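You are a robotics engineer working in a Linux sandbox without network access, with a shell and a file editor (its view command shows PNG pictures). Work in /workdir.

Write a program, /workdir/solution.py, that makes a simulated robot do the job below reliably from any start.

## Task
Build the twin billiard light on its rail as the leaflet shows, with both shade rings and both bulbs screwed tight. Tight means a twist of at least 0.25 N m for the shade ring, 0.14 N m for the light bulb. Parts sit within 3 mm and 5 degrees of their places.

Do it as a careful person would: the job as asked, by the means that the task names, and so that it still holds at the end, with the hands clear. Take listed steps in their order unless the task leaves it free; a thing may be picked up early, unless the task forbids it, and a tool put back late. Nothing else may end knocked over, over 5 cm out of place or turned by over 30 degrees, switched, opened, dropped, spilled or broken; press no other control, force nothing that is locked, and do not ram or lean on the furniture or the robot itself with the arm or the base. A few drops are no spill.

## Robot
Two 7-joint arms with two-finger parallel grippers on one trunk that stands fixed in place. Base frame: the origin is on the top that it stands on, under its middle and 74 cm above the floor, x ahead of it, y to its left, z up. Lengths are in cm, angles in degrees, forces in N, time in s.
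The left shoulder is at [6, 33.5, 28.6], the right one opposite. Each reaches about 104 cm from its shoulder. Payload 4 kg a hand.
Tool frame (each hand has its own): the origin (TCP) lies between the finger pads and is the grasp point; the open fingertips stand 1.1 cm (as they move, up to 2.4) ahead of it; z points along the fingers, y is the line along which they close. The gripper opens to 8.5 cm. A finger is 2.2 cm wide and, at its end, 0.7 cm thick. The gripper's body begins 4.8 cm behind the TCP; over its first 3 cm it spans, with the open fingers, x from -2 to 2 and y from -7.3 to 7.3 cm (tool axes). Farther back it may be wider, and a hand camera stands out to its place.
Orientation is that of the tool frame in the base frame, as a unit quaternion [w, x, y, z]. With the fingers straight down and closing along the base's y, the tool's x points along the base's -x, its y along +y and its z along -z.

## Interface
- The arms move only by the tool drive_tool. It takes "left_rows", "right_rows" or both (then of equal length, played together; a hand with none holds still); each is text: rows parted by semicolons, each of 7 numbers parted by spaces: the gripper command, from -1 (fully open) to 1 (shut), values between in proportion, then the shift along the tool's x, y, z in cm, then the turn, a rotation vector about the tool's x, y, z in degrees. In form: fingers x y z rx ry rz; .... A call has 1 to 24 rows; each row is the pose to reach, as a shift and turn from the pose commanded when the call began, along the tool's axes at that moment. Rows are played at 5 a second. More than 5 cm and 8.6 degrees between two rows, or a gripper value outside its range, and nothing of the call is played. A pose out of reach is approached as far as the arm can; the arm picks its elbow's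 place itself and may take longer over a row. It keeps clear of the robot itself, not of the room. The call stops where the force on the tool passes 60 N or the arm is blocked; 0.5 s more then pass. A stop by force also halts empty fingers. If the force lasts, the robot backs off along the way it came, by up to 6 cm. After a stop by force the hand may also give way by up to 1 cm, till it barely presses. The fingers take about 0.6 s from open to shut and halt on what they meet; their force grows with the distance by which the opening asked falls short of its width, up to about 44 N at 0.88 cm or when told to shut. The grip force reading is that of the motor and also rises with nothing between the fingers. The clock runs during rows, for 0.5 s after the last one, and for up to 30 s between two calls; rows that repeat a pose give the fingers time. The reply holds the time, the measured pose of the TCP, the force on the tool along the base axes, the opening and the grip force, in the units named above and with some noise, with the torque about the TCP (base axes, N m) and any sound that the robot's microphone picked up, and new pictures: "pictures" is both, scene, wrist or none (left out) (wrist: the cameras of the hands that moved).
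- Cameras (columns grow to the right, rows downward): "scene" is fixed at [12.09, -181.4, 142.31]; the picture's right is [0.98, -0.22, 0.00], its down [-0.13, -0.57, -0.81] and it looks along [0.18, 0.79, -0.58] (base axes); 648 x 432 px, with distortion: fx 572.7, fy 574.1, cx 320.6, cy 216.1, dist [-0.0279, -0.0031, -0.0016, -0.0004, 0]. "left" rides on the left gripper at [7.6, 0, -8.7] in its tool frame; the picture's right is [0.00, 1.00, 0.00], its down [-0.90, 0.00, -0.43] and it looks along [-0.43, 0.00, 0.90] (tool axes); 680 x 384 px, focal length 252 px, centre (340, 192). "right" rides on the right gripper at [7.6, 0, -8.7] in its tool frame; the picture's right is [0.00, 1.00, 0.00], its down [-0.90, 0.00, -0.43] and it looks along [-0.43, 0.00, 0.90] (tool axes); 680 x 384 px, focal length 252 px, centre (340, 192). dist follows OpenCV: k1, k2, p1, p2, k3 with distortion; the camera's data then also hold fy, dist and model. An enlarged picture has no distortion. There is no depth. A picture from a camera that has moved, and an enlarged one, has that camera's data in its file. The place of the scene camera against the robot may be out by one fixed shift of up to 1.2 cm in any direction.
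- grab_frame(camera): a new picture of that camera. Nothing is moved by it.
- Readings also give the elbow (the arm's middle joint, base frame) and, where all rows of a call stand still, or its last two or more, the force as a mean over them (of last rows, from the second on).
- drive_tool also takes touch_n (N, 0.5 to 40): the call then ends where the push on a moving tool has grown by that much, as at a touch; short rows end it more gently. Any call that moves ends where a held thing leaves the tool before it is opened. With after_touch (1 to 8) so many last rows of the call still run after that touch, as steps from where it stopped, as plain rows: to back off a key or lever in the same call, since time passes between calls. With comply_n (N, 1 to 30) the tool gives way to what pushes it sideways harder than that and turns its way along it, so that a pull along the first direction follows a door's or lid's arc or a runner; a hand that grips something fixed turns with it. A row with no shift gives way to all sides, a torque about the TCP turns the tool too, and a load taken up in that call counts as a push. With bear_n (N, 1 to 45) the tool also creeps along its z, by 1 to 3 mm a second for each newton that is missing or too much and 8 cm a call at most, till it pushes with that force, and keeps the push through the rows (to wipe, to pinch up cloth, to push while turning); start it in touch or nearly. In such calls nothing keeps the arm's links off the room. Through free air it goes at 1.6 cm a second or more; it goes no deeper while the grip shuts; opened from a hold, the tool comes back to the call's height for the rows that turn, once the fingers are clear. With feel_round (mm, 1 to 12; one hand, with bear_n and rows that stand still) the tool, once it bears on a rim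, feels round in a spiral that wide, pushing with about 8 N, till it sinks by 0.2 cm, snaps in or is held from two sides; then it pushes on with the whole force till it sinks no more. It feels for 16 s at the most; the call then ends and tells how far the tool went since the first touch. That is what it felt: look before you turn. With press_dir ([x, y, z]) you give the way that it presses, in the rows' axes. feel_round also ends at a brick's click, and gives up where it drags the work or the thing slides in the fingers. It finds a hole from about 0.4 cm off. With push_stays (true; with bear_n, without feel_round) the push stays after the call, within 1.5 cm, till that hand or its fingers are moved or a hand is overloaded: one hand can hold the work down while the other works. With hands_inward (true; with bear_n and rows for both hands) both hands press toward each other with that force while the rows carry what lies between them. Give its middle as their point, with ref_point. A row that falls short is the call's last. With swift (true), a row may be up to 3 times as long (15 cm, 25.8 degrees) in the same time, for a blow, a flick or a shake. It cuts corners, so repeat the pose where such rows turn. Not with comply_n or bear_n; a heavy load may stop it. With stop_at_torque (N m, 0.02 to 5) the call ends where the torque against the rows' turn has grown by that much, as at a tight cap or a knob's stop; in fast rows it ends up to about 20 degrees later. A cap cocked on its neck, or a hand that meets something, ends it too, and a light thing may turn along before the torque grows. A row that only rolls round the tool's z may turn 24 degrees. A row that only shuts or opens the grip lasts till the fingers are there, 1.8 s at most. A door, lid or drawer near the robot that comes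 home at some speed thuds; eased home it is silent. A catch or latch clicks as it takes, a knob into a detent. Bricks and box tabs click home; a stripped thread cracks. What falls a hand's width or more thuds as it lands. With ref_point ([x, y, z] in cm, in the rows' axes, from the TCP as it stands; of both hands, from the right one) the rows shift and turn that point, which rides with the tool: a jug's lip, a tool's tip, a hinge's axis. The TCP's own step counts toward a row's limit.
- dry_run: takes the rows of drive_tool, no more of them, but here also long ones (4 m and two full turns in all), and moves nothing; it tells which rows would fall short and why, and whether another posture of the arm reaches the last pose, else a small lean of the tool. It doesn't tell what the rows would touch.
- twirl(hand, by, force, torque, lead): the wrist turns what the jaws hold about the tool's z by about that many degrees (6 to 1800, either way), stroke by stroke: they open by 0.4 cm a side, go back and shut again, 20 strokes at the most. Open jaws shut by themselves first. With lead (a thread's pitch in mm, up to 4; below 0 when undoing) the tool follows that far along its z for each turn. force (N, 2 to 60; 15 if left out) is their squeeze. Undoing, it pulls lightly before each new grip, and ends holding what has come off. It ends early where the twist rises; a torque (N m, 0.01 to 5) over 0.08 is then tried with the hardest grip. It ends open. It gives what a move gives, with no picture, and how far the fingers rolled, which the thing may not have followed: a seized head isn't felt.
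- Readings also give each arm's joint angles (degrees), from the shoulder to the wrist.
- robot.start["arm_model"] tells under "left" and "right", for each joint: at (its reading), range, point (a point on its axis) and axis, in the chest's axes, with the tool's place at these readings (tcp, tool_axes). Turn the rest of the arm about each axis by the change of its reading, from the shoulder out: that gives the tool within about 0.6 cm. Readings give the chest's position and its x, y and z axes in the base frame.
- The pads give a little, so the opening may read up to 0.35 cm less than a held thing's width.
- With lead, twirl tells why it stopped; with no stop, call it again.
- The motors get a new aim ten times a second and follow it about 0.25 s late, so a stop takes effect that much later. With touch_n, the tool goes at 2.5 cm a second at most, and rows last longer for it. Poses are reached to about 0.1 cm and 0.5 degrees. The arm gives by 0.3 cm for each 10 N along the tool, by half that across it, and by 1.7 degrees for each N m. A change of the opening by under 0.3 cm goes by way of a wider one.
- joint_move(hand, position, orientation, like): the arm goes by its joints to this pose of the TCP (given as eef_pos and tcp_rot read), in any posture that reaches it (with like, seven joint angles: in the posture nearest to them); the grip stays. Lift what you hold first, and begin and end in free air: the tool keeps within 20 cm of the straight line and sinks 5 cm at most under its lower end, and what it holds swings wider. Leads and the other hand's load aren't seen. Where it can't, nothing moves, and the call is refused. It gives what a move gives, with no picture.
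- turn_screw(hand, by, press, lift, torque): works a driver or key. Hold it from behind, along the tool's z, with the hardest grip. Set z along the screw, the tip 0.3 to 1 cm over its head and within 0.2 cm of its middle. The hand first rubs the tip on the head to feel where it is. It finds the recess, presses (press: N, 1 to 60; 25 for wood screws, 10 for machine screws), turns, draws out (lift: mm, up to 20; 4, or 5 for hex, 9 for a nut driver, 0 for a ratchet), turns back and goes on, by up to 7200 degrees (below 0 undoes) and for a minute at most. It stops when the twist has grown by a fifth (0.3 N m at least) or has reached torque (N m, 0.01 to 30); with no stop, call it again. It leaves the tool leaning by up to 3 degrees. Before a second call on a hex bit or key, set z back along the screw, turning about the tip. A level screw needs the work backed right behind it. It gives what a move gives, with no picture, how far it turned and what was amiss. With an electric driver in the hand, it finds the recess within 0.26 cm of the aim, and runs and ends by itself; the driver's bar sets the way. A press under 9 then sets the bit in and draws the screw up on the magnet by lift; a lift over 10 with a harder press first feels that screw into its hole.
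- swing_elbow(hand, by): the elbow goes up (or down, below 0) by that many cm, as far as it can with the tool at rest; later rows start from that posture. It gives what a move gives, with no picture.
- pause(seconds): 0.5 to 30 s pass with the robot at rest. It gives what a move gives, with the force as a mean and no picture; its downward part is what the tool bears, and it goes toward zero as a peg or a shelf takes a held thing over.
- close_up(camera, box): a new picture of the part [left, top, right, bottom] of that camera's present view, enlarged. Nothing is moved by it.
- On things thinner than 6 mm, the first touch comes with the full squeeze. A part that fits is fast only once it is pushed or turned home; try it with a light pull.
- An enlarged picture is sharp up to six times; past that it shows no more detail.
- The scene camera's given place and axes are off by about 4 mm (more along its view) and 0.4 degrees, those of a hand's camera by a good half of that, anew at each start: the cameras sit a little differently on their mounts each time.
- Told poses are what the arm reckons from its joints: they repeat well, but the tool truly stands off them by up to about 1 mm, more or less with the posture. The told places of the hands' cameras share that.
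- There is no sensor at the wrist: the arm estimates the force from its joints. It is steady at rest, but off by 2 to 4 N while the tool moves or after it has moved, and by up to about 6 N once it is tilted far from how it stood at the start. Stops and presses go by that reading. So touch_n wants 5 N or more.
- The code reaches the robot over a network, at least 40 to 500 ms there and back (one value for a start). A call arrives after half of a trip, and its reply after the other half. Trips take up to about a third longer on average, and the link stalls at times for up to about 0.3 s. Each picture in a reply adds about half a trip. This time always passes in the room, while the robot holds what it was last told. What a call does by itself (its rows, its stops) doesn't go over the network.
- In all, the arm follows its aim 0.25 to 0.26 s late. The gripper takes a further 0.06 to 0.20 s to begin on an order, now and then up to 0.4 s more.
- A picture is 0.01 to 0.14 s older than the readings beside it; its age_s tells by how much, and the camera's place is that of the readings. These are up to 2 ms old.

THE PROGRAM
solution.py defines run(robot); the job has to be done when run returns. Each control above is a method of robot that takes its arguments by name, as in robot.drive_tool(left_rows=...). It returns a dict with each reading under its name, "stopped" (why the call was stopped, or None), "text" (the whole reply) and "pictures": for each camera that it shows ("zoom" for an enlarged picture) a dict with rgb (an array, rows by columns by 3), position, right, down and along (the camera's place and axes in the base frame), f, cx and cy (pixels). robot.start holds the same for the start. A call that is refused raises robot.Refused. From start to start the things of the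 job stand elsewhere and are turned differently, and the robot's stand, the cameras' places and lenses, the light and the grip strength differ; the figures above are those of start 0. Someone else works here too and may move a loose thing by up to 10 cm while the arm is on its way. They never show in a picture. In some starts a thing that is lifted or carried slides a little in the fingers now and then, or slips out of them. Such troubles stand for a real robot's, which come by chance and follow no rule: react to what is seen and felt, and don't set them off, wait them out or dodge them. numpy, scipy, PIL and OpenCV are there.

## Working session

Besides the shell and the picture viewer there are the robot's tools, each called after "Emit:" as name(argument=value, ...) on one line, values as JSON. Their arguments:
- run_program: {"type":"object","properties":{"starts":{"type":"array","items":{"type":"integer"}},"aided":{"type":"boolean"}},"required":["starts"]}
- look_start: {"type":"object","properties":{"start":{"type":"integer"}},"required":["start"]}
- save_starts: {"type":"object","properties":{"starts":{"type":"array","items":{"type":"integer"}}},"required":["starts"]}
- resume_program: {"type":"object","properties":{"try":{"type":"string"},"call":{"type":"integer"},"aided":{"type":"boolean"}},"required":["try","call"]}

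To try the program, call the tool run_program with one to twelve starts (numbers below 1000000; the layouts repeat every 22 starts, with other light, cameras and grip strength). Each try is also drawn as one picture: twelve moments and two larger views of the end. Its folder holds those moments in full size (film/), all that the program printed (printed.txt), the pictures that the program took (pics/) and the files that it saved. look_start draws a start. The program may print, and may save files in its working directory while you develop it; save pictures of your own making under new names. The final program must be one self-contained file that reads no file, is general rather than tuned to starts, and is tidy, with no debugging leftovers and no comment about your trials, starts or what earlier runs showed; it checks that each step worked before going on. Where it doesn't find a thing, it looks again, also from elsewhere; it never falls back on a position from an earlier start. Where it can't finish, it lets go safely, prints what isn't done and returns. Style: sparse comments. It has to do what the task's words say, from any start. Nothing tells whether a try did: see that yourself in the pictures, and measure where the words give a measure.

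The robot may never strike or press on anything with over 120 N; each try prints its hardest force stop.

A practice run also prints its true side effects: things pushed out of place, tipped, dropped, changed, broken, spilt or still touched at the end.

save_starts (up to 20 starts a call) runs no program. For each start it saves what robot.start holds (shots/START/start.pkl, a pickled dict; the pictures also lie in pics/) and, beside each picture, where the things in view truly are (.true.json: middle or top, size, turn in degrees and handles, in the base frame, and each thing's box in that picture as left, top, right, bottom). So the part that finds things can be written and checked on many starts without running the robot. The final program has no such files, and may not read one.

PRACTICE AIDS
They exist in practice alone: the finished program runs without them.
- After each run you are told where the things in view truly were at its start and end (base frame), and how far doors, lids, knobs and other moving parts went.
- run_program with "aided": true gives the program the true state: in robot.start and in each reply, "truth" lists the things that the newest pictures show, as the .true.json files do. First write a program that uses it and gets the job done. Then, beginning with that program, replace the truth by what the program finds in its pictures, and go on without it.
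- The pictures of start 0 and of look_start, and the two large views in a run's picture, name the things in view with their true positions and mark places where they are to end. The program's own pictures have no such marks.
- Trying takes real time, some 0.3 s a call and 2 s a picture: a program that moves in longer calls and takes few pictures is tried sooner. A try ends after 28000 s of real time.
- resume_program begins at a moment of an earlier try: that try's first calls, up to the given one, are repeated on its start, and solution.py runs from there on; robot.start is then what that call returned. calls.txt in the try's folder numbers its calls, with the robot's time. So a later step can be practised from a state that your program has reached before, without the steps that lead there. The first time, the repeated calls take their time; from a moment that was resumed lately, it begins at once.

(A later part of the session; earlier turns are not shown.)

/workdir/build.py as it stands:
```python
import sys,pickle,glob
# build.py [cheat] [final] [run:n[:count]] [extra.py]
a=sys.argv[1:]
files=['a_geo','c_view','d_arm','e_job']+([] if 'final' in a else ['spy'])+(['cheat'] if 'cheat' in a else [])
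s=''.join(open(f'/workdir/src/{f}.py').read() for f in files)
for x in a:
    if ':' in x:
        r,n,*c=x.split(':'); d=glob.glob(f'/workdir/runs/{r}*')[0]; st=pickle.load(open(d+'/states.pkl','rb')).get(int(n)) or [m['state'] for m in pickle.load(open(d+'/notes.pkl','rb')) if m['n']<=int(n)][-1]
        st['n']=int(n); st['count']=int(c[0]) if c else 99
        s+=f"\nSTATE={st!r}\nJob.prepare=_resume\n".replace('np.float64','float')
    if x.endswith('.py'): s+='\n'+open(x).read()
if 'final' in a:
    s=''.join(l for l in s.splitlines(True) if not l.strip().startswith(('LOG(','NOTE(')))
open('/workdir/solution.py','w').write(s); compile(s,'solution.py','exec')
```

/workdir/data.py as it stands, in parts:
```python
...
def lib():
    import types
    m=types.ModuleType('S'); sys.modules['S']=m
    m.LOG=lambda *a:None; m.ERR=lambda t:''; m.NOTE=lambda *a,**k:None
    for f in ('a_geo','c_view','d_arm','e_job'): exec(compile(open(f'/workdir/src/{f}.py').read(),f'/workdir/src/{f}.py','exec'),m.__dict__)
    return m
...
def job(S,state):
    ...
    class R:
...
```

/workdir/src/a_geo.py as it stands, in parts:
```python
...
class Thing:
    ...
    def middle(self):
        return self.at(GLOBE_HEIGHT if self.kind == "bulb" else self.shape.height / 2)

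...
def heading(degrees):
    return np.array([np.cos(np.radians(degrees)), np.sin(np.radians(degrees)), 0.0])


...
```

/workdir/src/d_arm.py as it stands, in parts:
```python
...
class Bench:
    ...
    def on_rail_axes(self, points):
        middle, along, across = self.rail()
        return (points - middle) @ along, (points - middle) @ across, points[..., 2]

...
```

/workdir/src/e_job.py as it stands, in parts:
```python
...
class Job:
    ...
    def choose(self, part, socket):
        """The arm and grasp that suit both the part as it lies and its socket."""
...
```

```bash
cd /workdir && cat > dev/v12.py <<'EOF'
# offline: grasp choices for lying parts on the open board
import sys,time; sys.path.insert(0,'/workdir')
from data import *
S=lib(); S.LOG=lambda *a: print(*a[1:4],*a[5:10],end=' ')
st=pickle.load(open('/workdir/runs/029_start8/states.pkl','rb'))[141]
j=job(S,st); p,s=j.todo[0]; print(p, j.bench.on_rail_axes(p.middle))
def go():
    t=time.time()
    try:
        arm,g=j.choose(p,s); print('gcost',round(g.cost,1),'lean',round(np.degrees(np.arccos(abs(g.R[:,2]@p.axis)))),end=' ')
    except S.Trouble as e: print(e,end=' ')
    j.tried.clear(); print(f'{time.time()-t:.0f}s',flush=True)
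go()
mid=p.middle.copy()
for az in range(0,180,30):
    p.axis=S.heading(az); p.foot=mid-1.9*p.axis; print(az,end=' '); go()
EOF
python dev/v12.py
```

```text
Thing(kind='collar', foot=array([63.93,  3.39,  4.79]), axis=array([-0.68,  0.73,  0.01])) (np.float64(11.72809959519522), np.float64(10.840991399514161), array(4.8))
collar left 19.6 yaw -47 z [ 0.02 -0.02 -1.  ] 5.8 gcost 4.5 lean 88 2s
0 collar left 11.5 yaw -17 z [ 0.77  0.17 -0.62] 5.8 gcost 5.6 lean 40 2s
30 collar left 12.7 yaw -140 z [ 0.6   0.1  -0.79] 5.8 gcost 5.6 lean 55 2s
60 collar left 12.4 yaw -112 z [ 0.44  0.32 -0.84] 5.8 gcost 5.7 lean 60 2s
90 collar left 13.0 yaw 98 z [-0.22 -0.5  -0.84] 5.8 gcost 4.7 lean 60 2s
120 collar right 14.0 yaw -56 z [ 0.09  0.35 -0.93] 5.8 gcost 4.8 lean 75 2s
150 collar right 11.8 yaw 142 z [ 0.55 -0.06 -0.84] 5.8 gcost 4.7 lean 60 1s
```

```bash
cd /workdir && cat src/spy.py && cat dev/slip.py && cat /tmp/plan.py && cat ev lg
```

```text
import pickle, time
np.set_printoptions(precision=2, suppress=True, linewidth=200)
_LOG = open('log.txt', 'w')
NAMES = {'ribbed lamp collar': 'collar', 'shade gasket': 'gasket', 'lamp shade': 'shade', 'brass washer': 'washer', 'shade ring': 'ring', 'light bulb': 'bulb'}
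def LOG(*a):
    print(*a, file=_LOG, flush=True)
class Spy:
    def __init__(s, robot):
        s.r = robot; s.start = robot.start; s.Refused = robot.Refused; s.n = 0; s.truth = robot.start.get('truth') or []; s.notes = []; s.old = set(); s.job = None
    def __getattr__(s, name):
        f = getattr(s.r, name)
        def call(**k):
            s.n += 1
            try: r = f(**k)
            except s.Refused as e:
                LOG(s.n, name, 'REFUSED', e); raise
            s.truth = r.get('truth') or []
            side = k.get('hand') or ('left' if 'left_rows' in k else 'right' if 'right_rows' in k else None)
            new = []
            for t in s.truth:
                key = (NAMES.get(t['name'], t['name'][-6:]), tuple(t['centre']), t.get('tilt'))
                if key not in s.old: s.old.add(key); new.append(key)
            if side:
                p = np.array(r[side + '_eef_pos']); R = Rotation.from_quat(np.roll(r[side + '_tcp_rot'], -1)).as_matrix()
                rel = [f"IN {(np.array(c) - p) @ R}" for n, c, _ in new if s.job and s.job.hold and n == s.job.hold.part.kind and norm(np.array(c) - p) < 14]
                LOG(f"  {s.n} t{r['clock']:.0f} {name[:5]} {side[0]}", p, 'q', np.round(r[side + '_joint angles']).astype(int), 'F', np.round(r[side + '_contact_force']).astype(int), 'g', r[side + '_finger_gap'], r[side + '_finger_force'], r.get('fingers rolled', ''), ('STOP ' + r['stopped']) if r['stopped'] else '', *[l for l in r['text'].split('\n') if 'sound' in l], *new[:3], *rel)
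            elif new: LOG(f"  {s.n} {name[:5]}", *new)
            return r
        return call
def true_things(kind):
    out = []
    for t in SPY.truth:
        if NAMES.get(t['name']) == kind: out.append((np.array(t['centre'], float), t.get('tilt', 0)))
        if kind == 'socket' and t['name'] == 'light rail':
            out += [(level(np.array(t['centre']) + s * 12.5 * heading(t['yaw']), 7.7), 0) for s in (-1, 1)]
    return out
def ERR(thing):
    T = true_things(thing.kind); c = thing.at(thing.shape.height / 2)
    if not T: return ''
    t, tl = min(T, key=lambda t: norm(t[0] - c))
    return f'ERR {c - t} tilt {tilt(thing.axis):.0f}/{tl}' if norm(c - t) < 1 else f'TRUE {t} tilt {tl}'
def _state(self):
    b = self.bench
    if not b or self.todo[0][1] is None: return None
    T = b.sockets + b.parts + b.holders
    return dict(things=[(t.kind, t.foot.tolist(), t.axis.tolist()) for t in T], front=b.front.tolist(), todo=[(T.index(p), T.index(s)) for p, s in self.todo], arm=self.arms.index(self.arm),
        arms=[dict(mount=a.mount.tolist(), opening=float(a.opening)) for a in self.arms])
def NOTE(tag, arm, thing, view, **more):
    import sys
    f = sys._getframe(2)
    SPY.notes.append(dict(tag=tag, by=f.f_code.co_name, n=SPY.n, side=arm.side, p=arm.p, R=arm.R, gap=arm.gap, mount=arm.mount.copy(), state=_state(SPY.job),
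        pic=view and {k: v for k, v in view.picture.items() if k != 'rgb'}, truth=SPY.truth, **more))
    pickle.dump(SPY.notes, open('notes.pkl', 'wb'))
_adv0 = Job.advance
_states = {}
def _adv1(self, part, socket):
    _states[SPY.n] = _state(self)
    pickle.dump(_states, open('states.pkl', 'wb'))
    LOG('FIT', SPY.n, part.kind, self.bench.sockets.index(socket))
    return _adv0(self, part, socket)
Job.advance = _adv1
def _resume(self):
    T = [Thing(k, np.array(f), np.array(a)) for k, f, a in STATE['things']]
    self.bench = b = Bench(T[:2], T[2:14]); b.holders = T[14:]; b.front = np.array(STATE['front'])
    self.todo = [(T[i], T[j]) for i, j in STATE['todo']][:STATE['count']]; self.arm = self.arms[STATE['arm']]
    for a, d in zip(self.arms, STATE['arms']):
        for k, v in d.items(): setattr(a, k, np.array(v) if isinstance(v, list) else v)
    SPY.n += STATE['n']
_run = run
_init = Job.__init__
def _init2(self, robot):
    _init(self, robot); SPY.job = self
Job.__init__ = _init2
def run(robot):
    global SPY
    SPY = Spy(robot)
    _run(SPY)
# practice only: opens the fingers during a carry
_ID={(12, -181, 142): 0, (77, -42, 144): 1, (31, -121, 137): 2, (105, 8, 99): 3, (119, -4, 91): 4, (78, -12, 112): 5, (111, 4, 97): 6, (39, -85, 121): 7, (112, -2, 96): 8, (86, 2, 110): 9, (54, -96, 41): 10, (26, -51, 98): 11, (46, -103, 104): 12, (117, 5, 90): 13, (19, -112, 89): 14, (122, -14, 87): 15, (31, -141, 120): 16, (46, -133, 123): 17, (120, -4, 92): 18, (39, -141, 120): 19, (64, -79, 80): 20, (78, -33, 110): 21}
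_SL={}
def _scen():
    i=_ID.get(tuple(round(x) for x in SPY.start['pictures']['scene']['position']),0) if 'scene' in (SPY.start.get('pictures') or {}) else 0
    if 'rng' not in _SL: _SL['rng']=np.random.default_rng(i+SEED)
    return PLAN[i%len(PLAN)]
_play=Arm.play
def _play2(self, rows, **o):
    import sys
    h=SPY.job and SPY.job.hold
    if h and h.part.kind in _scen() and len(rows)>3 and sys._getframe(3).f_code.co_name=='travel' and sys._getframe(4).f_code.co_name=='approach' and _SL.get(id(h.part),0)<TIMES:
        _SL[id(h.part)]=_SL.get(id(h.part),0)+1
        k=int(_SL['rng'].integers(0,len(rows)-1))
        f=np.clip(1-self.opening/4.25,-1,1); g=np.clip(1-(self.gap+0.6)/4.25,-1,1)
        rows=(list(rows)+[rows[-1]]*3)[:k+3]
        text=";".join(" ".join(f"{v:.4f}" for v in (f if i<k else g,*row)) for i,row in enumerate(rows))
        LOG('FORCED SLIP',h.part.kind,k)
        self.take(self.robot.drive_tool(**{self.side+"_rows":text}))
        _play(self,[np.zeros(6)])
        self.robot.grab_frame(camera='scene')
        return "the held thing left the tool"
    return _play(self,rows,**o)
Arm.play=_play2
_adv=Job.advance
def _adv2(self,part,socket,**a):
    if (part.kind=="bulb" or part.kind=="ring" and "bulb" not in _scen()) and part in self.offered and apart(part.foot,socket.foot)<0.6 and part.foot[2]<SOCKET_TOP+0.1 and tilt(part.axis)<6: return True
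    return _adv(self,part,socket,**a)
Job.advance=_adv2
_prep=Job.prepare
def _prep2(self):
    _prep(self); s=_scen(); last=max(ORDER.index(k) for k in s)
    self.todo=[(p,k) for p,k in self.todo if ORDER.index(p.kind)<=last and (p.kind in s or 'bulb' in s or p.kind in ('collar','gasket','shade'))]
Job.prepare=_prep2
PATIENCE=11
SEED=300; TIMES=3
PLAN=[('flat',0),('flat',1),('flat',0),('flat',1),('inshade',0),('inshade',1),('inshade',0),('inshade',1),('collar',),('collar',),('collar',),('collar',)]
#!/bin/bash
# ev run [pattern to leave out]
grep -v '^  ' /workdir/runs/$1/log.txt | grep -Ev "${2:-^zzz}" | sed 's/  */ /g; s/\[ /[/g' | cut -c1-${W:-200}
#!/bin/bash
# lg run pattern before after
grep -m${5:-1} -B${3:-3} -A${4:-8} -- "$2" /workdir/runs/$1/log.txt | sed 's/drive //; s/  */ /g; s/\[ /[/g; s/stopped in //; s/; the commanded pose is now the measured one//; s/array//g' | cut -c1-${W:-230}
```

```bash
cd /workdir && python build.py && cp -r src dev/src_030
```

```text
(no output)
```

Emit:
run_program(starts=[100,101,102,103,104,105,106,107,108,109,110,111])

```text
start 100: the program ran to its end; ended at 1253 s after 523 calls; force stops 0; side effects: none; picture: runs/030_start100/film.png
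truly, at the start (base frame, cm): ribbed lamp collar middle [49.1, -17.3, 3.6], turned 135.0 degrees; shade gasket middle [42.8, -23.7, 4.4], turned 135.0 degrees; lamp shade middle [21.6, -20.2, 4.7], turned 135.0 degrees; brass washer middle [36.4, -30.1, 4.3], turned 135.0 degrees; ribbed lamp collar middle [68.2, 1.8, 3.6], turned 135.0 degrees; shade gasket middle [74.6, 8.1, 4.4], turned 135.0 degrees; lamp shade middle [71.1, 29.3, 4.7], turned 135.0 degrees; brass washer middle [81.0, 14.5, 4.3], turned 135.0 degrees; shade ring middle [30.1, -36.4, 2.4], turned 135.0 degrees; light bulb middle [55.9, -10.6, 6.0], turned 135.0 degrees; shade ring middle [87.3, 20.9, 2.4], turned 135.0 degrees; light bulb middle [61.5, -5.0, 6.0], turned 135.0 degrees; billiard light leaflet middle [23.2, 21.1, 13.3], turned 48.0 degrees; light rail middle [46.7, 4.2, 6.2], turned 45.0 degrees; lamp work board middle [50.6, 0.4, 2.3], turned 45.0 degrees
truly, at the end (base frame, cm): ribbed lamp collar middle [37.8, -4.6, 6.6], turned 150.0 degrees; lamp shade middle [37.8, -4.6, 12.0], turned 133.0 degrees; brass washer middle [37.8, -4.6, 9.3], turned 152.0 degrees; ribbed lamp collar middle [55.5, 13.1, 6.6], turned 120.0 degrees; lamp shade middle [55.4, 13.1, 12.0], turned 136.0 degrees; brass washer middle [55.5, 13.0, 9.3], turned 134.0 degrees; shade ring middle [37.8, -4.6, 10.2], turned 155.0 degrees; light bulb middle [37.8, -4.6, 12.2], turned 152.0 degrees; shade ring middle [55.5, 13.1, 10.2], turned 90.0 degrees; light bulb middle [55.5, 13.1, 12.2], turned 137.0 degrees; teal t-shirt middle [43.8, 67.7, 3.5], its own corners (two of the hem, then the upper outer ends) [[46.4, 73.7, 0.1], [46.1, 66.8, 0.1], [35.6, 61.0, 0.1], [39.4, 68.8, 0.1]], the middle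 of its top edge [41.2, 68.1, 7.7], 17% lying open; billiard light leaflet middle [23.2, 21.1, 13.3], turned 48.0 degrees
The light is built; both rings and both bulbs are tight.

start 101: the program ran to its end; ended at 1362 s after 508 calls; force stops 0; side effects: none; picture: runs/030_start101/film.png
truly, at the start (base frame, cm): ribbed lamp collar middle [49.1, -17.3, 3.6], turned 135.0 degrees; shade gasket middle [42.8, -23.7, 4.4], turned 135.0 degrees; lamp shade middle [21.6, -20.2, 4.7], turned 135.0 degrees; brass washer middle [36.4, -30.1, 4.3], turned 135.0 degrees; ribbed lamp collar middle [68.2, 1.8, 3.6], turned 135.0 degrees; shade gasket middle [74.6, 8.1, 4.4], turned 135.0 degrees; lamp shade middle [71.1, 29.3, 4.7], turned 135.0 degrees; brass washer middle [81.0, 14.5, 4.3], turned 135.0 degrees; shade ring middle [30.1, -36.4, 2.4], turned 135.0 degrees; light bulb middle [55.9, -10.6, 6.0], turned 135.0 degrees; shade ring middle [87.3, 20.9, 2.4], turned 135.0 degrees; light bulb middle [61.5, -4.9, 6.0], turned 135.0 degrees; billiard light leaflet middle [24.8, 21.8, 13.3], turned 31.0 degrees; light rail middle [46.7, 4.2, 6.2], turned 45.0 degrees; lamp work board middle [50.6, 0.4, 2.3], turned 45.0 degrees
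truly, at the end (base frame, cm): ribbed lamp collar middle [37.8, -4.5, 6.6], turned 149.0 degrees; lamp shade middle [37.8, -4.5, 12.0], turned 132.0 degrees; brass washer middle [37.8, -4.5, 9.3], turned 154.0 degrees; ribbed lamp collar middle [55.6, 13.1, 6.6], turned 121.0 degrees; lamp shade middle [55.4, 13.1, 12.0], turned 136.0 degrees; brass washer middle [55.4, 13.1, 9.3], turned 136.0 degrees; shade ring middle [37.8, -4.6, 10.2], turned 164.0 degrees; light bulb middle [37.8, -4.6, 12.2], turned 152.0 degrees; shade ring middle [55.5, 13.1, 10.2], turned 90.0 degrees; light bulb middle [55.5, 13.1, 12.2], turned 136.0 degrees; billiard light leaflet middle [24.8, 21.8, 13.3], turned 31.0 degrees; teal t-shirt middle [43.8, 67.7, 3.5], its own corners (two of the hem, then the upper outer ends) [[46.4, 73.7, 0.1], [46.1, 66.8, 0.1], [35.6, 61.0, 0.1], [39.4, 68.8, 0.1]], the middle of its top edge [41.2, 68.1, 7.7], 17% lying open
The light is built; both rings and both bulbs are tight.

start 102: the program ran to its end; ended at 1343 s after 527 calls; force stops 0; side effects: none; picture: runs/030_start102/film.png
truly, at the start (base frame, cm): ribbed lamp collar middle [49.1, -17.3, 3.6], turned 135.0 degrees; shade gasket middle [42.8, -23.7, 4.4], turned 135.0 degrees; lamp shade middle [21.6, -20.2, 4.7], turned 135.0 degrees; brass washer middle [36.4, -30.1, 4.3], turned 135.0 degrees; ribbed lamp collar middle [68.2, 1.8, 3.6], turned 135.0 degrees; shade gasket middle [74.6, 8.1, 4.4], turned 135.0 degrees; lamp shade middle [71.1, 29.3, 4.7], turned 135.0 degrees; brass washer middle [81.0, 14.5, 4.3], turned 135.0 degrees; shade ring middle [30.1, -36.4, 2.4], turned 135.0 degrees; light bulb middle [55.9, -10.6, 6.0], turned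 135.0 degrees; shade ring middle [87.3, 20.9, 2.4], turned 135.0 degrees; light bulb middle [61.5, -5.0, 6.0], turned 135.0 degrees; billiard light leaflet middle [30.4, 23.9, 13.3], turned 46.0 degrees; light rail middle [46.7, 4.2, 6.2], turned 45.0 degrees; lamp work board middle [50.6, 0.4, 2.3], turned 45.0 degrees
truly, at the end (base frame, cm): ribbed lamp collar middle [37.9, -4.6, 6.6], turned 150.0 degrees; lamp shade middle [37.9, -4.6, 12.0], turned 133.0 degrees; brass washer middle [37.8, -4.6, 9.3], turned 153.0 degrees; ribbed lamp collar middle [55.6, 13.1, 6.6], turned 120.0 degrees; lamp shade middle [55.5, 13.2, 12.0], turned 136.0 degrees; brass washer middle [55.5, 13.0, 9.3], turned 134.0 degrees; shade ring middle [37.8, -4.6, 10.2], turned 138.0 degrees; light bulb middle [37.8, -4.6, 12.2], turned 151.0 degrees; shade ring middle [55.5, 13.1, 10.2], turned 92.0 degrees; light bulb middle [55.5, 13.1, 12.2], turned 137.0 degrees; billiard light leaflet middle [30.4, 23.9, 13.3], turned 46.0 degrees; teal t-shirt middle [43.8, 67.7, 3.5], its own corners (two of the hem, then the upper outer ends) [[46.4, 73.7, 0.1], [46.1, 66.8, 0.1], [35.6, 61.0, 0.1], [39.4, 68.8, 0.1]], the middle of its top edge [41.2, 68.1, 7.7], 17% lying open
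Looking again: the ring isn't where it was
The light is built; both rings and both bulbs are tight.

start 103: the program ran to its end; ended at 1252 s after 515 calls; force stops 0; side effects: none; picture: runs/030_start103/film.png
truly, at the start (base frame, cm): ribbed lamp collar middle [49.1, -17.3, 3.6], turned 135.0 degrees; shade gasket middle [42.8, -23.7, 4.4], turned 135.0 degrees; lamp shade middle [21.6, -20.2, 4.7], turned 135.0 degrees; brass washer middle [36.4, -30.1, 4.3], turned 135.0 degrees; ribbed lamp collar middle [68.2, 1.8, 3.6], turned 135.0 degrees; shade gasket middle [74.6, 8.1, 4.4], turned 135.0 degrees; lamp shade middle [71.1, 29.3, 4.7], turned 135.0 degrees; brass washer middle [81.0, 14.5, 4.3], turned 135.0 degrees; shade ring middle [30.1, -36.4, 2.4], turned 135.0 degrees; light bulb middle [55.9, -10.6, 6.0], turned 135.0 degrees; shade ring middle [87.3, 20.9, 2.4], turned 135.0 degrees; light bulb middle [61.5, -5.0, 6.0], turned 135.0 degrees; billiard light leaflet middle [28.3, 24.5, 13.3], turned 35.0 degrees; light rail middle [46.7, 4.2, 6.2], turned 45.0 degrees; lamp work board middle [50.6, 0.4, 2.3], turned 45.0 degrees
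truly, at the end (base frame, cm): ribbed lamp collar middle [37.9, -4.6, 6.6], turned 149.0 degrees; lamp shade middle [37.8, -4.7, 12.0], turned 132.0 degrees; brass washer middle [37.8, -4.5, 9.3], turned 167.0 degrees; ribbed lamp collar middle [55.5, 13.0, 6.6], turned 121.0 degrees; lamp shade middle [55.6, 13.1, 12.0], turned 137.0 degrees; brass washer middle [55.5, 13.1, 9.3], turned 134.0 degrees; shade ring middle [37.8, -4.6, 10.2], turned 164.0 degrees; light bulb middle [37.8, -4.6, 12.2], turned 151.0 degrees; shade ring middle [55.5, 13.1, 10.2], turned 88.0 degrees; light bulb middle [55.5, 13.1, 12.2], turned 136.0 degrees; billiard light leaflet middle [28.3, 24.5, 13.3], turned 35.0 degrees; teal t-shirt middle [43.8, 67.7, 3.5], its own corners (two of the hem, then the upper outer ends) [[46.4, 73.7, 0.1], [46.1, 66.8, 0.1], [35.6, 61.0, 0.1], [39.4, 68.8, 0.1]], the middle of its top edge [41.2, 68.1, 7.7], 17% lying open
The light is built; both rings and both bulbs are tight.

start 104: the program ran to its end; ended at 1338 s after 561 calls; force stops 0; side effects: none; picture: runs/030_start104/film.png
truly, at the start (base frame, cm): ribbed lamp collar middle [49.1, -17.3, 3.6], turned 135.0 degrees; shade gasket middle [42.8, -23.7, 4.4], turned 135.0 degrees; lamp shade middle [21.6, -20.2, 4.7], turned 135.0 degrees; brass washer middle [36.4, -30.1, 4.3], turned 135.0 degrees; ribbed lamp collar middle [68.2, 1.8, 3.6], turned 135.0 degrees; shade gasket middle [74.6, 8.1, 4.4], turned 135.0 degrees; lamp shade middle [71.1, 29.3, 4.7], turned 135.0 degrees; brass washer middle [81.0, 14.5, 4.3], turned 135.0 degrees; shade ring middle [30.1, -36.4, 2.4], turned 135.0 degrees; light bulb middle [55.9, -10.6, 6.0], turned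 135.0 degrees; shade ring middle [87.3, 20.9, 2.4], turned 135.0 degrees; light bulb middle [61.5, -4.9, 6.0], turned 135.0 degrees; light rail middle [46.7, 4.2, 6.2], turned 45.0 degrees; lamp work board middle [50.6, 0.4, 2.3], turned 45.0 degrees; billiard light leaflet middle [22.7, 23.4, 13.3], turned 45.0 degrees
truly, at the end (base frame, cm): ribbed lamp collar middle [37.9, -4.6, 6.6], turned 129.0 degrees; lamp shade middle [37.8, -4.6, 12.0], turned 133.0 degrees; brass washer middle [37.9, -4.5, 9.3], turned 152.0 degrees; ribbed lamp collar middle [55.6, 13.1, 6.6], turned 120.0 degrees; lamp shade middle [55.6, 13.0, 12.0], turned 140.0 degrees; brass washer middle [55.6, 13.1, 9.3], turned 134.0 degrees; shade ring middle [37.8, -4.6, 10.2], turned 164.0 degrees; light bulb middle [37.8, -4.6, 12.2], turned 151.0 degrees; shade ring middle [55.5, 13.1, 10.2], turned 121.0 degrees; light bulb middle [55.5, 13.1, 12.2], turned 136.0 degrees; billiard light leaflet middle [22.7, 23.4, 13.3], turned 45.0 degrees; teal t-shirt middle [43.8, 67.7, 3.5], its own corners (two of the hem, then the upper outer ends) [[46.4, 73.7, 0.1], [46.1, 66.8, 0.1], [35.6, 61.0, 0.1], [39.4, 68.8, 0.1]], the middle of its top edge [41.2, 68.1, 7.7], 17% lying open
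Looking again: the right arm stopped: stopped in row 9 (right hand): the held thing left the tool; the commanded pose is now the measured one
The light is built; both rings and both bulbs are tight.

start 105: the program ran to its end; ended at 1426 s after 536 calls; force stops 0; side effects: none; picture: runs/030_start105/film.png
truly, at the start (base frame, cm): ribbed lamp collar middle [49.1, -17.3, 3.6], turned 135.0 degrees; shade gasket middle [42.8, -23.7, 4.4], turned 135.0 degrees; lamp shade middle [21.6, -20.2, 4.7], turned 135.0 degrees; brass washer middle [36.4, -30.1, 4.3], turned 135.0 degrees; ribbed lamp collar middle [68.2, 1.8, 3.6], turned 135.0 degrees; shade gasket middle [74.6, 8.1, 4.4], turned 135.0 degrees; lamp shade middle [71.1, 29.3, 4.7], turned 135.0 degrees; brass washer middle [81.0, 14.5, 4.3], turned 135.0 degrees; shade ring middle [30.1, -36.4, 2.4], turned 135.0 degrees; light bulb middle [55.9, -10.6, 6.0], turned 135.0 degrees; shade ring middle [87.3, 20.9, 2.4], turned 135.0 degrees; light bulb middle [61.5, -5.0, 6.0], turned 135.0 degrees; light rail middle [46.7, 4.2, 6.2], turned 45.0 degrees; billiard light leaflet middle [24.0, 18.0, 13.3], turned 51.0 degrees; lamp work board middle [50.6, 0.4, 2.3], turned 45.0 degrees
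truly, at the end (base frame, cm): ribbed lamp collar middle [37.9, -4.5, 6.6], turned 150.0 degrees; lamp shade middle [37.9, -4.5, 12.0], turned 132.0 degrees; brass washer middle [37.9, -4.6, 9.3], turned 168.0 degrees; ribbed lamp collar middle [55.6, 13.2, 6.6], turned 134.0 degrees; lamp shade middle [55.5, 13.1, 12.0], turned 136.0 degrees; brass washer middle [55.6, 13.1, 9.3], turned 133.0 degrees; shade ring middle [37.9, -4.6, 10.2], turned 136.0 degrees; light bulb middle [37.9, -4.6, 12.2], turned 152.0 degrees; shade ring middle [55.6, 13.1, 10.2], turned 132.0 degrees; light bulb middle [55.6, 13.1, 12.2], turned 136.0 degrees; billiard light leaflet middle [24.0, 18.0, 13.3], turned 51.0 degrees
Looking again: the collar isn't where it was
The light is built; both rings and both bulbs are tight.

start 106: the program ran to its end; ended at 1335 s after 524 calls; force stops 0; side effects: none; picture: runs/030_start106/film.png
truly, at the start (base frame, cm): ribbed lamp collar middle [49.1, -17.3, 3.6], turned 135.0 degrees; shade gasket middle [42.8, -23.7, 4.4], turned 135.0 degrees; lamp shade middle [21.6, -20.2, 4.7], turned 135.0 degrees; brass washer middle [36.4, -30.1, 4.3], turned 135.0 degrees; ribbed lamp collar middle [68.2, 1.8, 3.6], turned 135.0 degrees; shade gasket middle [74.6, 8.1, 4.4], turned 135.0 degrees; lamp shade middle [71.1, 29.3, 4.7], turned 135.0 degrees; brass washer middle [81.0, 14.5, 4.3], turned 135.0 degrees; shade ring middle [30.1, -36.4, 2.4], turned 135.0 degrees; light bulb middle [55.9, -10.6, 6.0], turned 135.0 degrees; shade ring middle [87.3, 20.9, 2.4], turned 135.0 degrees; light bulb middle [61.5, -5.0, 6.0], turned 135.0 degrees; light rail middle [46.7, 4.2, 6.2], turned 45.0 degrees; billiard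 light leaflet middle [24.8, 19.5, 13.3], turned 46.0 degrees; lamp work board middle [50.6, 0.4, 2.3], turned 45.0 degrees
truly, at the end (base frame, cm): ribbed lamp collar middle [37.8, -4.6, 6.6], turned 150.0 degrees; lamp shade middle [37.9, -4.7, 12.0], turned 132.0 degrees; brass washer middle [37.9, -4.6, 9.3], turned 153.0 degrees; ribbed lamp collar middle [55.6, 13.0, 6.6], turned 121.0 degrees; lamp shade middle [55.5, 13.1, 12.0], turned 136.0 degrees; brass washer middle [55.6, 13.0, 9.3], turned 133.0 degrees; shade ring middle [37.8, -4.6, 10.2], turned 160.0 degrees; light bulb middle [37.8, -4.6, 12.2], turned 152.0 degrees; shade ring middle [55.5, 13.1, 10.2], turned 93.0 degrees; light bulb middle [55.5, 13.1, 12.2], turned 136.0 degrees; teal t-shirt middle [43.8, 67.7, 3.5], its own corners (two of the hem, then the upper outer ends) [[46.4, 73.7, 0.1], [46.1, 66.8, 0.1], [35.6, 61.0, 0.1], [39.4, 68.8, 0.1]], the middle of its top edge [41.2, 68.1, 7.7], 17% lying open; billiard light leaflet middle [24.8, 19.5, 13.3], turned 46.0 degrees
The light is built; both rings and both bulbs are tight.

start 107: the program ran to its end; ended at 1323 s after 524 calls; force stops 0; side effects: none; picture: runs/030_start107/film.png
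truly, at the start (base frame, cm): ribbed lamp collar middle [49.1, -17.3, 3.6], turned 135.0 degrees; shade gasket middle [42.8, -23.7, 4.4], turned 135.0 degrees; lamp shade middle [21.6, -20.2, 4.7], turned 135.0 degrees; brass washer middle [36.4, -30.1, 4.3], turned 135.0 degrees; ribbed lamp collar middle [68.2, 1.8, 3.6], turned 135.0 degrees; shade gasket middle [74.6, 8.1, 4.4], turned 135.0 degrees; lamp shade middle [71.1, 29.3, 4.7], turned 135.0 degrees; brass washer middle [81.0, 14.5, 4.3], turned 135.0 degrees; shade ring middle [30.1, -36.4, 2.4], turned 135.0 degrees; light bulb middle [55.9, -10.6, 6.0], turned 135.0 degrees; shade ring middle [87.3, 20.9, 2.4], turned 135.0 degrees; light bulb middle [61.5, -5.0, 6.0], turned 135.0 degrees; billiard light leaflet middle [24.5, 23.6, 13.3], turned 42.0 degrees; light rail middle [46.7, 4.2, 6.2], turned 45.0 degrees; lamp work board middle [50.6, 0.4, 2.3], turned 45.0 degrees
truly, at the end (base frame, cm): ribbed lamp collar middle [37.9, -4.6, 6.6], turned 149.0 degrees; lamp shade middle [37.8, -4.6, 12.0], turned 132.0 degrees; brass washer middle [37.8, -4.5, 9.3], turned 167.0 degrees; ribbed lamp collar middle [55.5, 13.1, 6.6], turned 119.0 degrees; lamp shade middle [55.5, 13.1, 12.0], turned 136.0 degrees; brass washer middle [55.5, 13.1, 9.3], turned 134.0 degrees; shade ring middle [37.8, -4.6, 10.2], turned 152.0 degrees; light bulb middle [37.8, -4.6, 12.2], turned 152.0 degrees; shade ring middle [55.5, 13.1, 10.2], turned 90.0 degrees; light bulb middle [55.5, 13.1, 12.2], turned 137.0 degrees; billiard light leaflet middle [24.5, 23.6, 13.3], turned 42.0 degrees; teal t-shirt middle [43.8, 67.7, 3.5], its own corners (two of the hem, then the upper outer ends) [[46.4, 73.7, 0.1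], [46.1, 66.8, 0.1], [35.6, 61.0, 0.1], [39.4, 68.8, 0.1]], the middle of its top edge [41.2, 68.1, 7.7], 17% lying open
The light is built; both rings and both bulbs are tight.

start 108: the program ran to its end; ended at 2121 s after 842 calls; force stops 0; side effects: none; picture: runs/030_start108/film.png
truly, at the start (base frame, cm): ribbed lamp collar middle [49.1, -17.3, 3.6], turned 135.0 degrees; shade gasket middle [42.8, -23.7, 4.4], turned 135.0 degrees; lamp shade middle [21.6, -20.2, 4.7], turned 135.0 degrees; brass washer middle [36.4, -30.1, 4.3], turned 135.0 degrees; ribbed lamp collar middle [68.2, 1.8, 3.6], turned 135.0 degrees; shade gasket middle [74.6, 8.1, 4.4], turned 135.0 degrees; lamp shade middle [71.1, 29.3, 4.7], turned 135.0 degrees; brass washer middle [81.0, 14.5, 4.3], turned 135.0 degrees; shade ring middle [30.1, -36.4, 2.4], turned 135.0 degrees; light bulb middle [55.9, -10.6, 6.0], turned 135.0 degrees; shade ring middle [87.3, 20.9, 2.4], turned 135.0 degrees; light bulb middle [61.5, -4.9, 6.0], turned 135.0 degrees; teal t-shirt middle [43.8, 67.7, 3.5], its own corners (two of the hem, then the upper outer ends) [[46.4, 73.7, 0.1], [46.1, 66.8, 0.1], [35.6, 61.0, 0.1], [39.4, 68.8, 0.1]], the middle of its top edge [41.2, 68.1, 7.7], 17% lying open; billiard light leaflet middle [33.5, 29.1, 13.3], turned 51.0 degrees; light rail middle [46.7, 4.2, 6.2], turned 45.0 degrees; lamp work board middle [50.6, 0.4, 2.3], turned 45.0 degrees
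truly, at the end (base frame, cm): ribbed lamp collar middle [37.9, -4.5, 6.6], turned 150.0 degrees; lamp shade middle [37.8, -4.5, 12.0], turned 132.0 degrees; brass washer middle [37.9, -4.6, 9.4], turned 166.0 degrees; ribbed lamp collar middle [55.6, 13.1, 6.6], turned 120.0 degrees; lamp shade middle [55.5, 13.1, 12.0], turned 137.0 degrees; brass washer middle [55.5, 13.0, 9.3], turned 134.0 degrees; shade ring middle [30.0, -36.4, 2.4], turned 135.0 degrees; light bulb middle [55.9, -10.6, 6.0], turned 135.0 degrees; shade ring middle [55.5, 13.1, 10.2], turned 94.0 degrees; light bulb middle [61.5, -4.9, 6.0], turned 135.0 degrees; billiard light leaflet middle [28.7, 36.0, 13.3], turned 38.0 degrees; teal t-shirt middle [43.9, 67.7, 3.5], its own corners (two of the hem, then the upper outer ends) [[46.4, 73.7, 0.1], [46.1, 66.8, 0.1], [35.6, 61.0, 0.1], [39.4, 68.8, 0.1]], the middle of its top edge [41.2, 68.1, 7.7], 17% lying open
Looking again: the collar isn't where it was
Looking again: the ring isn't where it was
Looking again: the ring lies where no hand can take it
Looking again: the fingers missed the ring
Looking again: the ring isn't where it was
Looking again: the ring isn't where it was
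Looking again: the fingers missed the ring
Looking again: the ring isn't where it was
Looking again: the ring isn't where it was
Looking again: the ring isn't where it was
Looking again: the ring isn't where it was
Looking again: the ring isn't where it was
Looking again: the ring isn't where it was
Looking again: the right arm stopped: it fell short
Looking again: the right arm stopped: it fell short
Giving up: the ring doesn't come to sit right
Not fitted: ring, bulb, bulb

start 109: the program ran to its end; ended at 1284 s after 510 calls; force stops 0; side effects: none; picture: runs/030_start109/film.png
truly, at the start (base frame, cm): ribbed lamp collar middle [49.1, -17.3, 3.6], turned 135.0 degrees; shade gasket middle [42.8, -23.7, 4.4], turned 135.0 degrees; lamp shade middle [21.6, -20.2, 4.7], turned 135.0 degrees; brass washer middle [36.4, -30.1, 4.3], turned 135.0 degrees; ribbed lamp collar middle [68.2, 1.8, 3.6], turned 135.0 degrees; shade gasket middle [74.6, 8.1, 4.4], turned 135.0 degrees; lamp shade middle [71.1, 29.3, 4.7], turned 135.0 degrees; brass washer middle [81.0, 14.5, 4.3], turned 135.0 degrees; shade ring middle [30.1, -36.4, 2.4], turned 135.0 degrees; light bulb middle [55.9, -10.6, 6.0], turned 135.0 degrees; shade ring middle [87.3, 20.9, 2.4], turned 135.0 degrees; light bulb middle [61.5, -5.0, 6.0], turned 135.0 degrees; billiard light leaflet middle [35.2, 30.0, 13.3], turned 42.0 degrees; light rail middle [46.7, 4.2, 6.2], turned 45.0 degrees; lamp work board middle [50.6, 0.4, 2.3], turned 45.0 degrees
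truly, at the end (base frame, cm): ribbed lamp collar middle [37.9, -4.6, 6.6], turned 151.0 degrees; lamp shade middle [37.8, -4.6, 12.0], turned 132.0 degrees; brass washer middle [37.8, -4.6, 9.3], turned 166.0 degrees; ribbed lamp collar middle [55.5, 13.0, 6.6], turned 120.0 degrees; lamp shade middle [55.6, 13.1, 12.0], turned 133.0 degrees; brass washer middle [55.6, 13.0, 9.3], turned 133.0 degrees; shade ring middle [37.8, -4.6, 10.2], turned 152.0 degrees; light bulb middle [37.8, -4.6, 12.2], turned 151.0 degrees; shade ring middle [55.5, 13.1, 10.2], turned 91.0 degrees; light bulb middle [55.5, 13.1, 12.2], turned 137.0 degrees; billiard light leaflet middle [35.2, 30.0, 13.3], turned 42.0 degrees; teal t-shirt middle [43.8, 67.7, 3.5], its own corners (two of the hem, then the upper outer ends) [[46.4, 73.7, 0.1], [46.1, 66.8, 0.1], [35.6, 61.0, 0.1], [39.4, 68.8, 0.1]], the middle of its top edge [41.2, 68.1, 7.7], 17% lying open
The light is built; both rings and both bulbs are tight.

start 110: the program ran to its end; ended at 1253 s after 523 calls; force stops 0; side effects: none; picture: runs/030_start110/film.png
truly, at the start (base frame, cm): ribbed lamp collar middle [49.1, -17.3, 3.6], turned 135.0 degrees; shade gasket middle [42.8, -23.7, 4.4], turned 135.0 degrees; lamp shade middle [21.6, -20.2, 4.7], turned 135.0 degrees; brass washer middle [36.4, -30.1, 4.3], turned 135.0 degrees; ribbed lamp collar middle [68.2, 1.8, 3.6], turned 135.0 degrees; shade gasket middle [74.6, 8.1, 4.4], turned 135.0 degrees; lamp shade middle [71.1, 29.3, 4.7], turned 135.0 degrees; brass washer middle [81.0, 14.5, 4.3], turned 135.0 degrees; shade ring middle [30.1, -36.4, 2.4], turned 135.0 degrees; light bulb middle [55.9, -10.6, 6.0], turned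 135.0 degrees; shade ring middle [87.3, 20.9, 2.4], turned 135.0 degrees; light bulb middle [61.5, -4.9, 6.0], turned 135.0 degrees; light rail middle [46.7, 4.2, 6.2], turned 45.0 degrees; lamp work board middle [50.6, 0.4, 2.3], turned 45.0 degrees; billiard light leaflet middle [27.1, 29.9, 13.3], turned 45.0 degrees
truly, at the end (base frame, cm): ribbed lamp collar middle [37.8, -4.5, 6.6], turned 150.0 degrees; lamp shade middle [37.9, -4.6, 12.0], turned 132.0 degrees; brass washer middle [37.8, -4.5, 9.3], turned 153.0 degrees; ribbed lamp collar middle [55.5, 13.1, 6.6], turned 120.0 degrees; lamp shade middle [55.6, 13.2, 12.0], turned 136.0 degrees; brass washer middle [55.5, 13.2, 9.3], turned 136.0 degrees; shade ring middle [37.8, -4.6, 10.2], turned 147.0 degrees; light bulb middle [37.8, -4.6, 12.2], turned 152.0 degrees; shade ring middle [55.5, 13.1, 10.2], turned 120.0 degrees; light bulb middle [55.5, 13.1, 12.2], turned 137.0 degrees; billiard light leaflet middle [27.1, 29.9, 13.3], turned 45.0 degrees; teal t-shirt middle [43.8, 67.7, 3.5], its own corners (two of the hem, then the upper outer ends) [[46.4, 73.7, 0.1], [46.1, 66.8, 0.1], [35.6, 61.0, 0.1], [39.4, 68.8, 0.1]], the middle of its top edge [41.2, 68.1, 7.7], 17% lying open
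The light is built; both rings and both bulbs are tight.

start 111: the program ran to its end; ended at 2081 s after 725 calls; force stops 0; side effects: none; picture: runs/030_start111/film.png
truly, at the start (base frame, cm): ribbed lamp collar middle [49.1, -17.3, 3.6], turned 135.0 degrees; shade gasket middle [42.8, -23.7, 4.4], turned 135.0 degrees; lamp shade middle [21.6, -20.2, 4.7], turned 135.0 degrees; brass washer middle [36.4, -30.1, 4.3], turned 135.0 degrees; ribbed lamp collar middle [68.2, 1.8, 3.6], turned 135.0 degrees; shade gasket middle [74.6, 8.1, 4.4], turned 135.0 degrees; lamp shade middle [71.1, 29.3, 4.7], turned 135.0 degrees; brass washer middle [81.0, 14.5, 4.3], turned 135.0 degrees; shade ring middle [30.1, -36.4, 2.4], turned 135.0 degrees; light bulb middle [55.9, -10.6, 6.0], turned 135.0 degrees; shade ring middle [87.3, 20.9, 2.4], turned 135.0 degrees; light bulb middle [61.5, -5.0, 6.0], turned 135.0 degrees; light rail middle [46.7, 4.2, 6.2], turned 45.0 degrees; billiard light leaflet middle [36.9, 33.2, 13.3], turned 41.0 degrees; lamp work board middle [50.6, 0.4, 2.3], turned 45.0 degrees
truly, at the end (base frame, cm): ribbed lamp collar middle [55.3, 12.8, 6.6], turned 153.0 degrees; lamp shade middle [37.7, -4.9, 12.0], turned 133.0 degrees; brass washer middle [37.6, -4.8, 9.4], turned 166.0 degrees; ribbed lamp collar middle [37.6, -4.8, 6.6], turned 150.0 degrees; lamp shade middle [55.3, 12.8, 12.0], turned 135.0 degrees; brass washer middle [55.3, 12.8, 9.3], turned 148.0 degrees; shade ring middle [30.1, -36.4, 2.4], turned 135.0 degrees; light bulb middle [55.9, -10.6, 6.0], turned 135.0 degrees; shade ring middle [55.3, 12.8, 10.2], turned 89.0 degrees; light bulb middle [61.5, -4.9, 6.0], turned 135.0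 degrees
Looking again: the collar isn't where it was
Looking again: the collar isn't where it was
Looking again: the ring isn't where it was
Looking again: the left arm stopped: it fell short
Looking again: the ring lies where no hand can take it
Looking again: the ring lies where no hand can take it
Looking again: the ring lies where no hand can take it
Looking again: the ring lies where no hand can take it
Looking again: the ring lies where no hand can take it
Looking again: the ring lies where no hand can take it
Looking again: the ring lies where no hand can take it
Looking again: the ring lies where no hand can take it
Looking again: the ring lies where no hand can take it
Looking again: the ring lies where no hand can take it
Looking again: the ring lies where no hand can take it
Looking again: the ring lies where no hand can take it
Giving up: the ring doesn't come to sit right
The hand stays short of its rest: the left arm stopped: it fell short
Not fitted: ring, bulb, bulb
```

```bash
cd /workdir; for s in 108 111; do echo == $s; W=190 ./ev 030_start$s 'held|socket |put|inspect|shade check|choose' | head -70; done
```

```text
== 108
survey collar [([68.2, 2.0], 0.63), ([48.8, -17.2], 0.51), ([30.6, -35.8], 0.51), ([87.2, 20.9], 0.39)]
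survey gasket [([74.4, 8.3], 0.73), ([42.6, -23.4], 0.66)]
survey shade [([70.9, 29.3], 0.66), ([21.2, -19.8], 0.62)]
survey washer [([36.5, -29.8], 0.79), ([80.6, 14.6], 0.74)]
survey ring [([87.0, 20.9], 0.71), ([29.9, -36.2], 0.68), ([68.8, 2.5], 0.45), ([21.6, -19.5], 0.37)]
survey bulb [([61.4, -4.8], 0.76), ([55.8, -10.5], 0.64), ([31.9, -35.8], 0.42), ([50.3, 35.0], 0.4)]
calibrated right [0.13 0.01 0.46 0.12 0.19 -0.08 37.8 -4.56 10.68] 0.8
calibrated left [0.03 0.13 -0.3 0.22 -0.01 0.19 55.48 13.09 10.69] 0.8
FIT 49 collar 1
confirm collar [0.01 -0.28 0. ] 0.9 1.0 
confirm collar [0.02 0.04 0. ] 0.89 1.0 
confirm collar [-0. -0.01 0.03] 0.83 1.0 
FIT 82 collar 0
confirm collar [0.15 -0.57 -0.15] 0.42 1.0 
confirm collar [0.53 -0.41 -0.08] 0.25 1.0 
TROUBLE the collar isn't where it was
search collar [30.58 -35.78 0. ] [([30.1, -36.4, 2.0], 7, 0.45), ([41.8, -50.5, 3.7], 34, 0.6), ([42.7, -51.1, 3.0], 33, 0.59)] 
closer [42.52 -49.33 3.2 ] [-0.55 0.52 0.65] 0.35 
closer [42.94 -52.34 4.58] [-0.52 0.52 0.68] 0.36 
search collar [31.05 -31.1 0. ] [([30.1, -36.2, 1.3], 5, 0.52), ([40.9, -48.5, 2.2], 33, 0.39), ([41.6, -47.5, 2.3], 33, 0.39)] 
search collar [18.33 -18.36 0. ] [([30.8, -31.9, 4.7], 33, 0.46), ([29.9, -33.4, 4.4], 34, 0.43), ([36.8, -26.1, 7.1], 30, 0.56)] 
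closer [31.57 -32.05 5.52] [0.31 -0.58 0.75] 0.21 
closer [29.56 -35.17 4.63] [0.43 -0.32 0.84] 0.22 
search collar [48.03 -14.13 0. ] [([49.1, -17.3, 3.6], 1, 0.68), ([49.1, -17.3, 3.6], 1, 0.68), ([49.1, -17.2, 3.6], 5, 0.64)] 
closer [49.09 -17.33 3.59] [0. 0. 1.] 0.85 
FIT 168 collar 0
confirm collar [0.01 0.01 -0.02] 0.87 1.0 
confirm collar [-0.01 0. 0.03] 0.86 1.0 
confirm collar [-0. -0. 0.03] 0.85 1.0 
FIT 200 gasket 0
confirm gasket [0.09 -0.29 -0.03] 0.95 1.0 
confirm gasket [-0.02 0. -0. ] 0.93 1.0 
confirm gasket [-0.01 0.01 0.02] 0.92 0.90625 
FIT 216 gasket 0
confirm gasket [0.03 0.04 -0. ] 0.95 1.0 
confirm gasket [-0.02 -0. 0.01] 0.93 0.875 
confirm gasket [0.01 0.01 -0.04] 0.95 0.78125 
FIT 250 gasket 1
confirm gasket [0.15 -0.13 0.03] 0.95 1.0 
confirm gasket [0.02 0. 0.01] 0.94 1.0 
confirm gasket [0.03 -0.02 -0.03] 0.92 1.0 
FIT 266 gasket 1
confirm gasket [-0.2 -0.11 -0.01] 0.94 1.0 
confirm gasket [0.02 0.02 -0.01] 0.93 0.84375 
confirm gasket [0. -0.04 -0.02] 0.94 0.71875 
FIT 298 shade 1
confirm shade [0.13 0.04 0.04] 0.73 0.9453125 
confirm shade [0.08 0.03 -0.05] 0.75 0.90625 
confirm shade [-0.04 -0.01 0.01] 0.75 0.84375 
FIT 331 shade 0
confirm shade [0.33 -0.34 0. ] 0.78 0.953125 
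confirm shade [-0.04 0.02 -0.01] 0.78 0.9140625 
confirm shade [-0.01 0.01 -0.01] 0.77 0.828125 
FIT 363 washer 0
confirm washer [-0.15 -0.21 -0. ] 0.94 1.0 
confirm washer [-0.01 0.03 -0.02] 0.93 1.0 
confirm washer [-0.02 -0.01 0.03] 0.96 1.0 
FIT 391 washer 1
confirm washer [0.32 -0.06 0. ] 0.95 1.0 
confirm washer [-0.01 0.02 -0.01] 0.94 1.0 
confirm washer [-0.01 -0.02 -0. ] 0.94 1.0 
FIT 424 ring 1
confirm ring [0.27 -0.06 -0.01] 0.88 1.0 
confirm ring [0.01 0.03 0.02] 0.87 1.0 
confirm ring [-0.03 -0. -0.02] 0.86 1.0 
FIT 453 ring 1
FIT 465 ring 0
confirm ring [-0.55 0.14 0.01] 0.02 1.0 
confirm ring [0.47 0.01 -0. ] 0.02 1.0 
TROUBLE the ring isn't where it was
== 111
survey collar [([48.9, -17.4], 0.57), ([68.8, 1.5], 0.46), ([30.5, -36.0], 0.5), ([87.8, 20.6], 0.4)]
survey gasket [([75.0, 7.9], 0.78), ([42.5, -23.8], 0.7)]
survey shade [([71.5, 29.2], 0.69), ([21.2, -20.3], 0.62)]
survey washer [([81.5, 14.3], 0.77), ([36.6, -30.6], 0.59)]
survey ring [([87.9, 20.6], 0.72), ([29.7, -36.5], 0.66), ([21.8, -20.1], 0.4), ([48.2, -18.1], 0.37)]
survey bulb [([61.2, -5.0], 0.53), ([55.5, -10.7], 0.48), ([31.7, -36.0], 0.41), ([49.7, 31.3], 0.33)]
calibrated right [0.14 -0.21 0.27 0.08 -0.14 -0.02 37.8 -4.64 10.69] 0.9
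calibrated left [0.05 0.16 0.24 -0.3 -0.11 -0.08 55.52 13.06 10.69] 0.9
FIT 48 collar 1
confirm collar [0.27 0.06 -0.01] 0.89 1.0 
confirm collar [-0.22 2.19 0.02] 0.06 1.0 
TROUBLE the collar isn't where it was
search collar [49.14 -17.33 0. ] [([44.0, -12.0, 3.6], 0, 0.65), ([43.5, -11.6, 3.7], 24, 0.47), ([45.9, 1.9, 5.0], 29, 0.71)] 
closer [44.05 -11.94 3.65] [-0. -0. 1.] 0.85 
FIT 75 collar 1
confirm collar [-0.01 0.01 0.04] 0.87 1.0 
confirm collar [-0.01 0.03 -0.06] 0.85 1.0 
confirm collar [-0.01 0.03 -0.01] 0.83 0.96875 
FIT 110 collar 0
confirm collar [0.25 -0.45 -0.17] 0.41 1.0 
confirm collar [0.64 -0.36 -0.13] 0.26 1.0 
TROUBLE the collar isn't where it was
search collar [30.55 -36. 0. ] [([30.2, -36.5, 2.1], 7, 0.45), ([42.6, -51.5, 3.0], 34, 0.56), ([43.6, -50.4, 3.1], 34, 0.46)] 
closer [43.28 -50.59 3.09] [-0.54 0.51 0.67] 0.34 
closer [43.89 -49.01 2.93] [-0.5 0.51 0.7 ] 0.35 
search collar [31.08 -31.13 0. ] [([30.1, -36.4, 2.2], 14, 0.43), ([30.8, -13.6, 4.3], 94, 0.38), ([36.0, -12.0, 5.0], 45, 0.34)] 
search collar [18.36 -18.4 0. ] [([30.9, -32.0, 4.7], 33, 0.45), ([36.5, -25.7, 7.3], 30, 0.53), ([29.9, -33.3, 4.5], 33, 0.41)] 
closer [29.68 -32.89 3.9 ] [-0.04 -0.03 1. ] 0.19 
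closer [36.71 -25.61 7.64] [0.49 -0.48 0.73] 0.22 
search collar [48.06 -14.17 0. ] [([46.5, 5.6, 4.5], 35, 0.74), ([47.4, 4.3, 5.7], 36, 0.73), ([48.1, 5.1, 4.7], 31, 0.7)] 
closer [46.73 6.05 5.58] [-0.68 0.68 0.29] 0.43 
closer [46.97 4.73 4.32] [-0.71 0.7 0.08] 0.37 
search collar [35.34 -1.43 0. ] [([31.3, 16.0, 4.1], 66, 0.46), ([45.6, 3.0, 4.9], 78, 0.42), ([44.4, 4.3, 5.0], 90, 0.4)] 
closer [31.45 15.65 3.29] [-0.51 0.59 0.63] 0.42 
closer [45.32 3.24 4.8 ] [-0.45 0.46 0.77] 0.47 
search collar [65.04 2.79 0. ] [([68.2, 1.7, 3.6], 2, 0.65), ([68.2, 1.7, 3.7], 2, 0.64), ([68.2, 1.8, 3.7], 1, 0.64)] 
closer [68.27 1.75 3.61] [-0. 0. 1.] 0.87 
FIT 252 collar 0
confirm collar [-0.1 0.03 0.01] 0.88 1.0 
confirm collar [-0.02 -0. -0.01] 0.87 1.0 
confirm collar [0.01 0.02 0.01] 0.83 1.0 
FIT 282 gasket 0
confirm gasket [0.24 0.04 -0.05] 0.95 1.0 
confirm gasket [-0.02 -0.01 0.01] 0.91 1.0 
confirm gasket [-0.02 -0.01 -0.03] 0.89 0.90625 
FIT 298 gasket 0
confirm gasket [0.2 -0.02 -0.02] 0.94 1.0 
confirm gasket [-0. -0.01 0.01] 0.92 0.875 
confirm gasket [-0.02 0.01 -0. ] 0.94 0.78125 
FIT 329 gasket 0
FIT 338 gasket 0
FIT 347 gasket 0
confirm gasket [-0.05 -0.03 -0.08] 0.94 0.875 
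confirm gasket [0.01 -0.01 -0.04] 0.93 0.875 
confirm gasket [-0.06 -0.03 -0.09] 0.92 0.75 
FIT 374 gasket 0
FIT 384 gasket 1
confirm gasket [-0.46 0.18 -0.01] 0.96 1.0 
confirm gasket [-0.04 0.05 -0.02] 0.94 1.0 
confirm gasket [0.03 0.02 -0.05] 0.92 1.0 
FIT 400 gasket 1
glance shade [71.53 29.16 1.7 ] [71.04 29.29 1.7 ] 0.67 
confirm gasket [-0.2 -0.31 0. ] 0.94 1.0 
confirm gasket [-0.03 0.01 -0.02] 0.93 0.8125 
confirm gasket [0.02 0.03 -0.05] 0.95 0.71875 
FIT 434 gasket 1
FIT 443 shade 1
confirm shade [-0.05 0.01 -0.04] 0.76 0.9453125 
confirm shade [0.01 0.02 0.01] 0.75 0.8984375 
confirm shade [0.06 0.05 -0. ] 0.76 0.828125 
```

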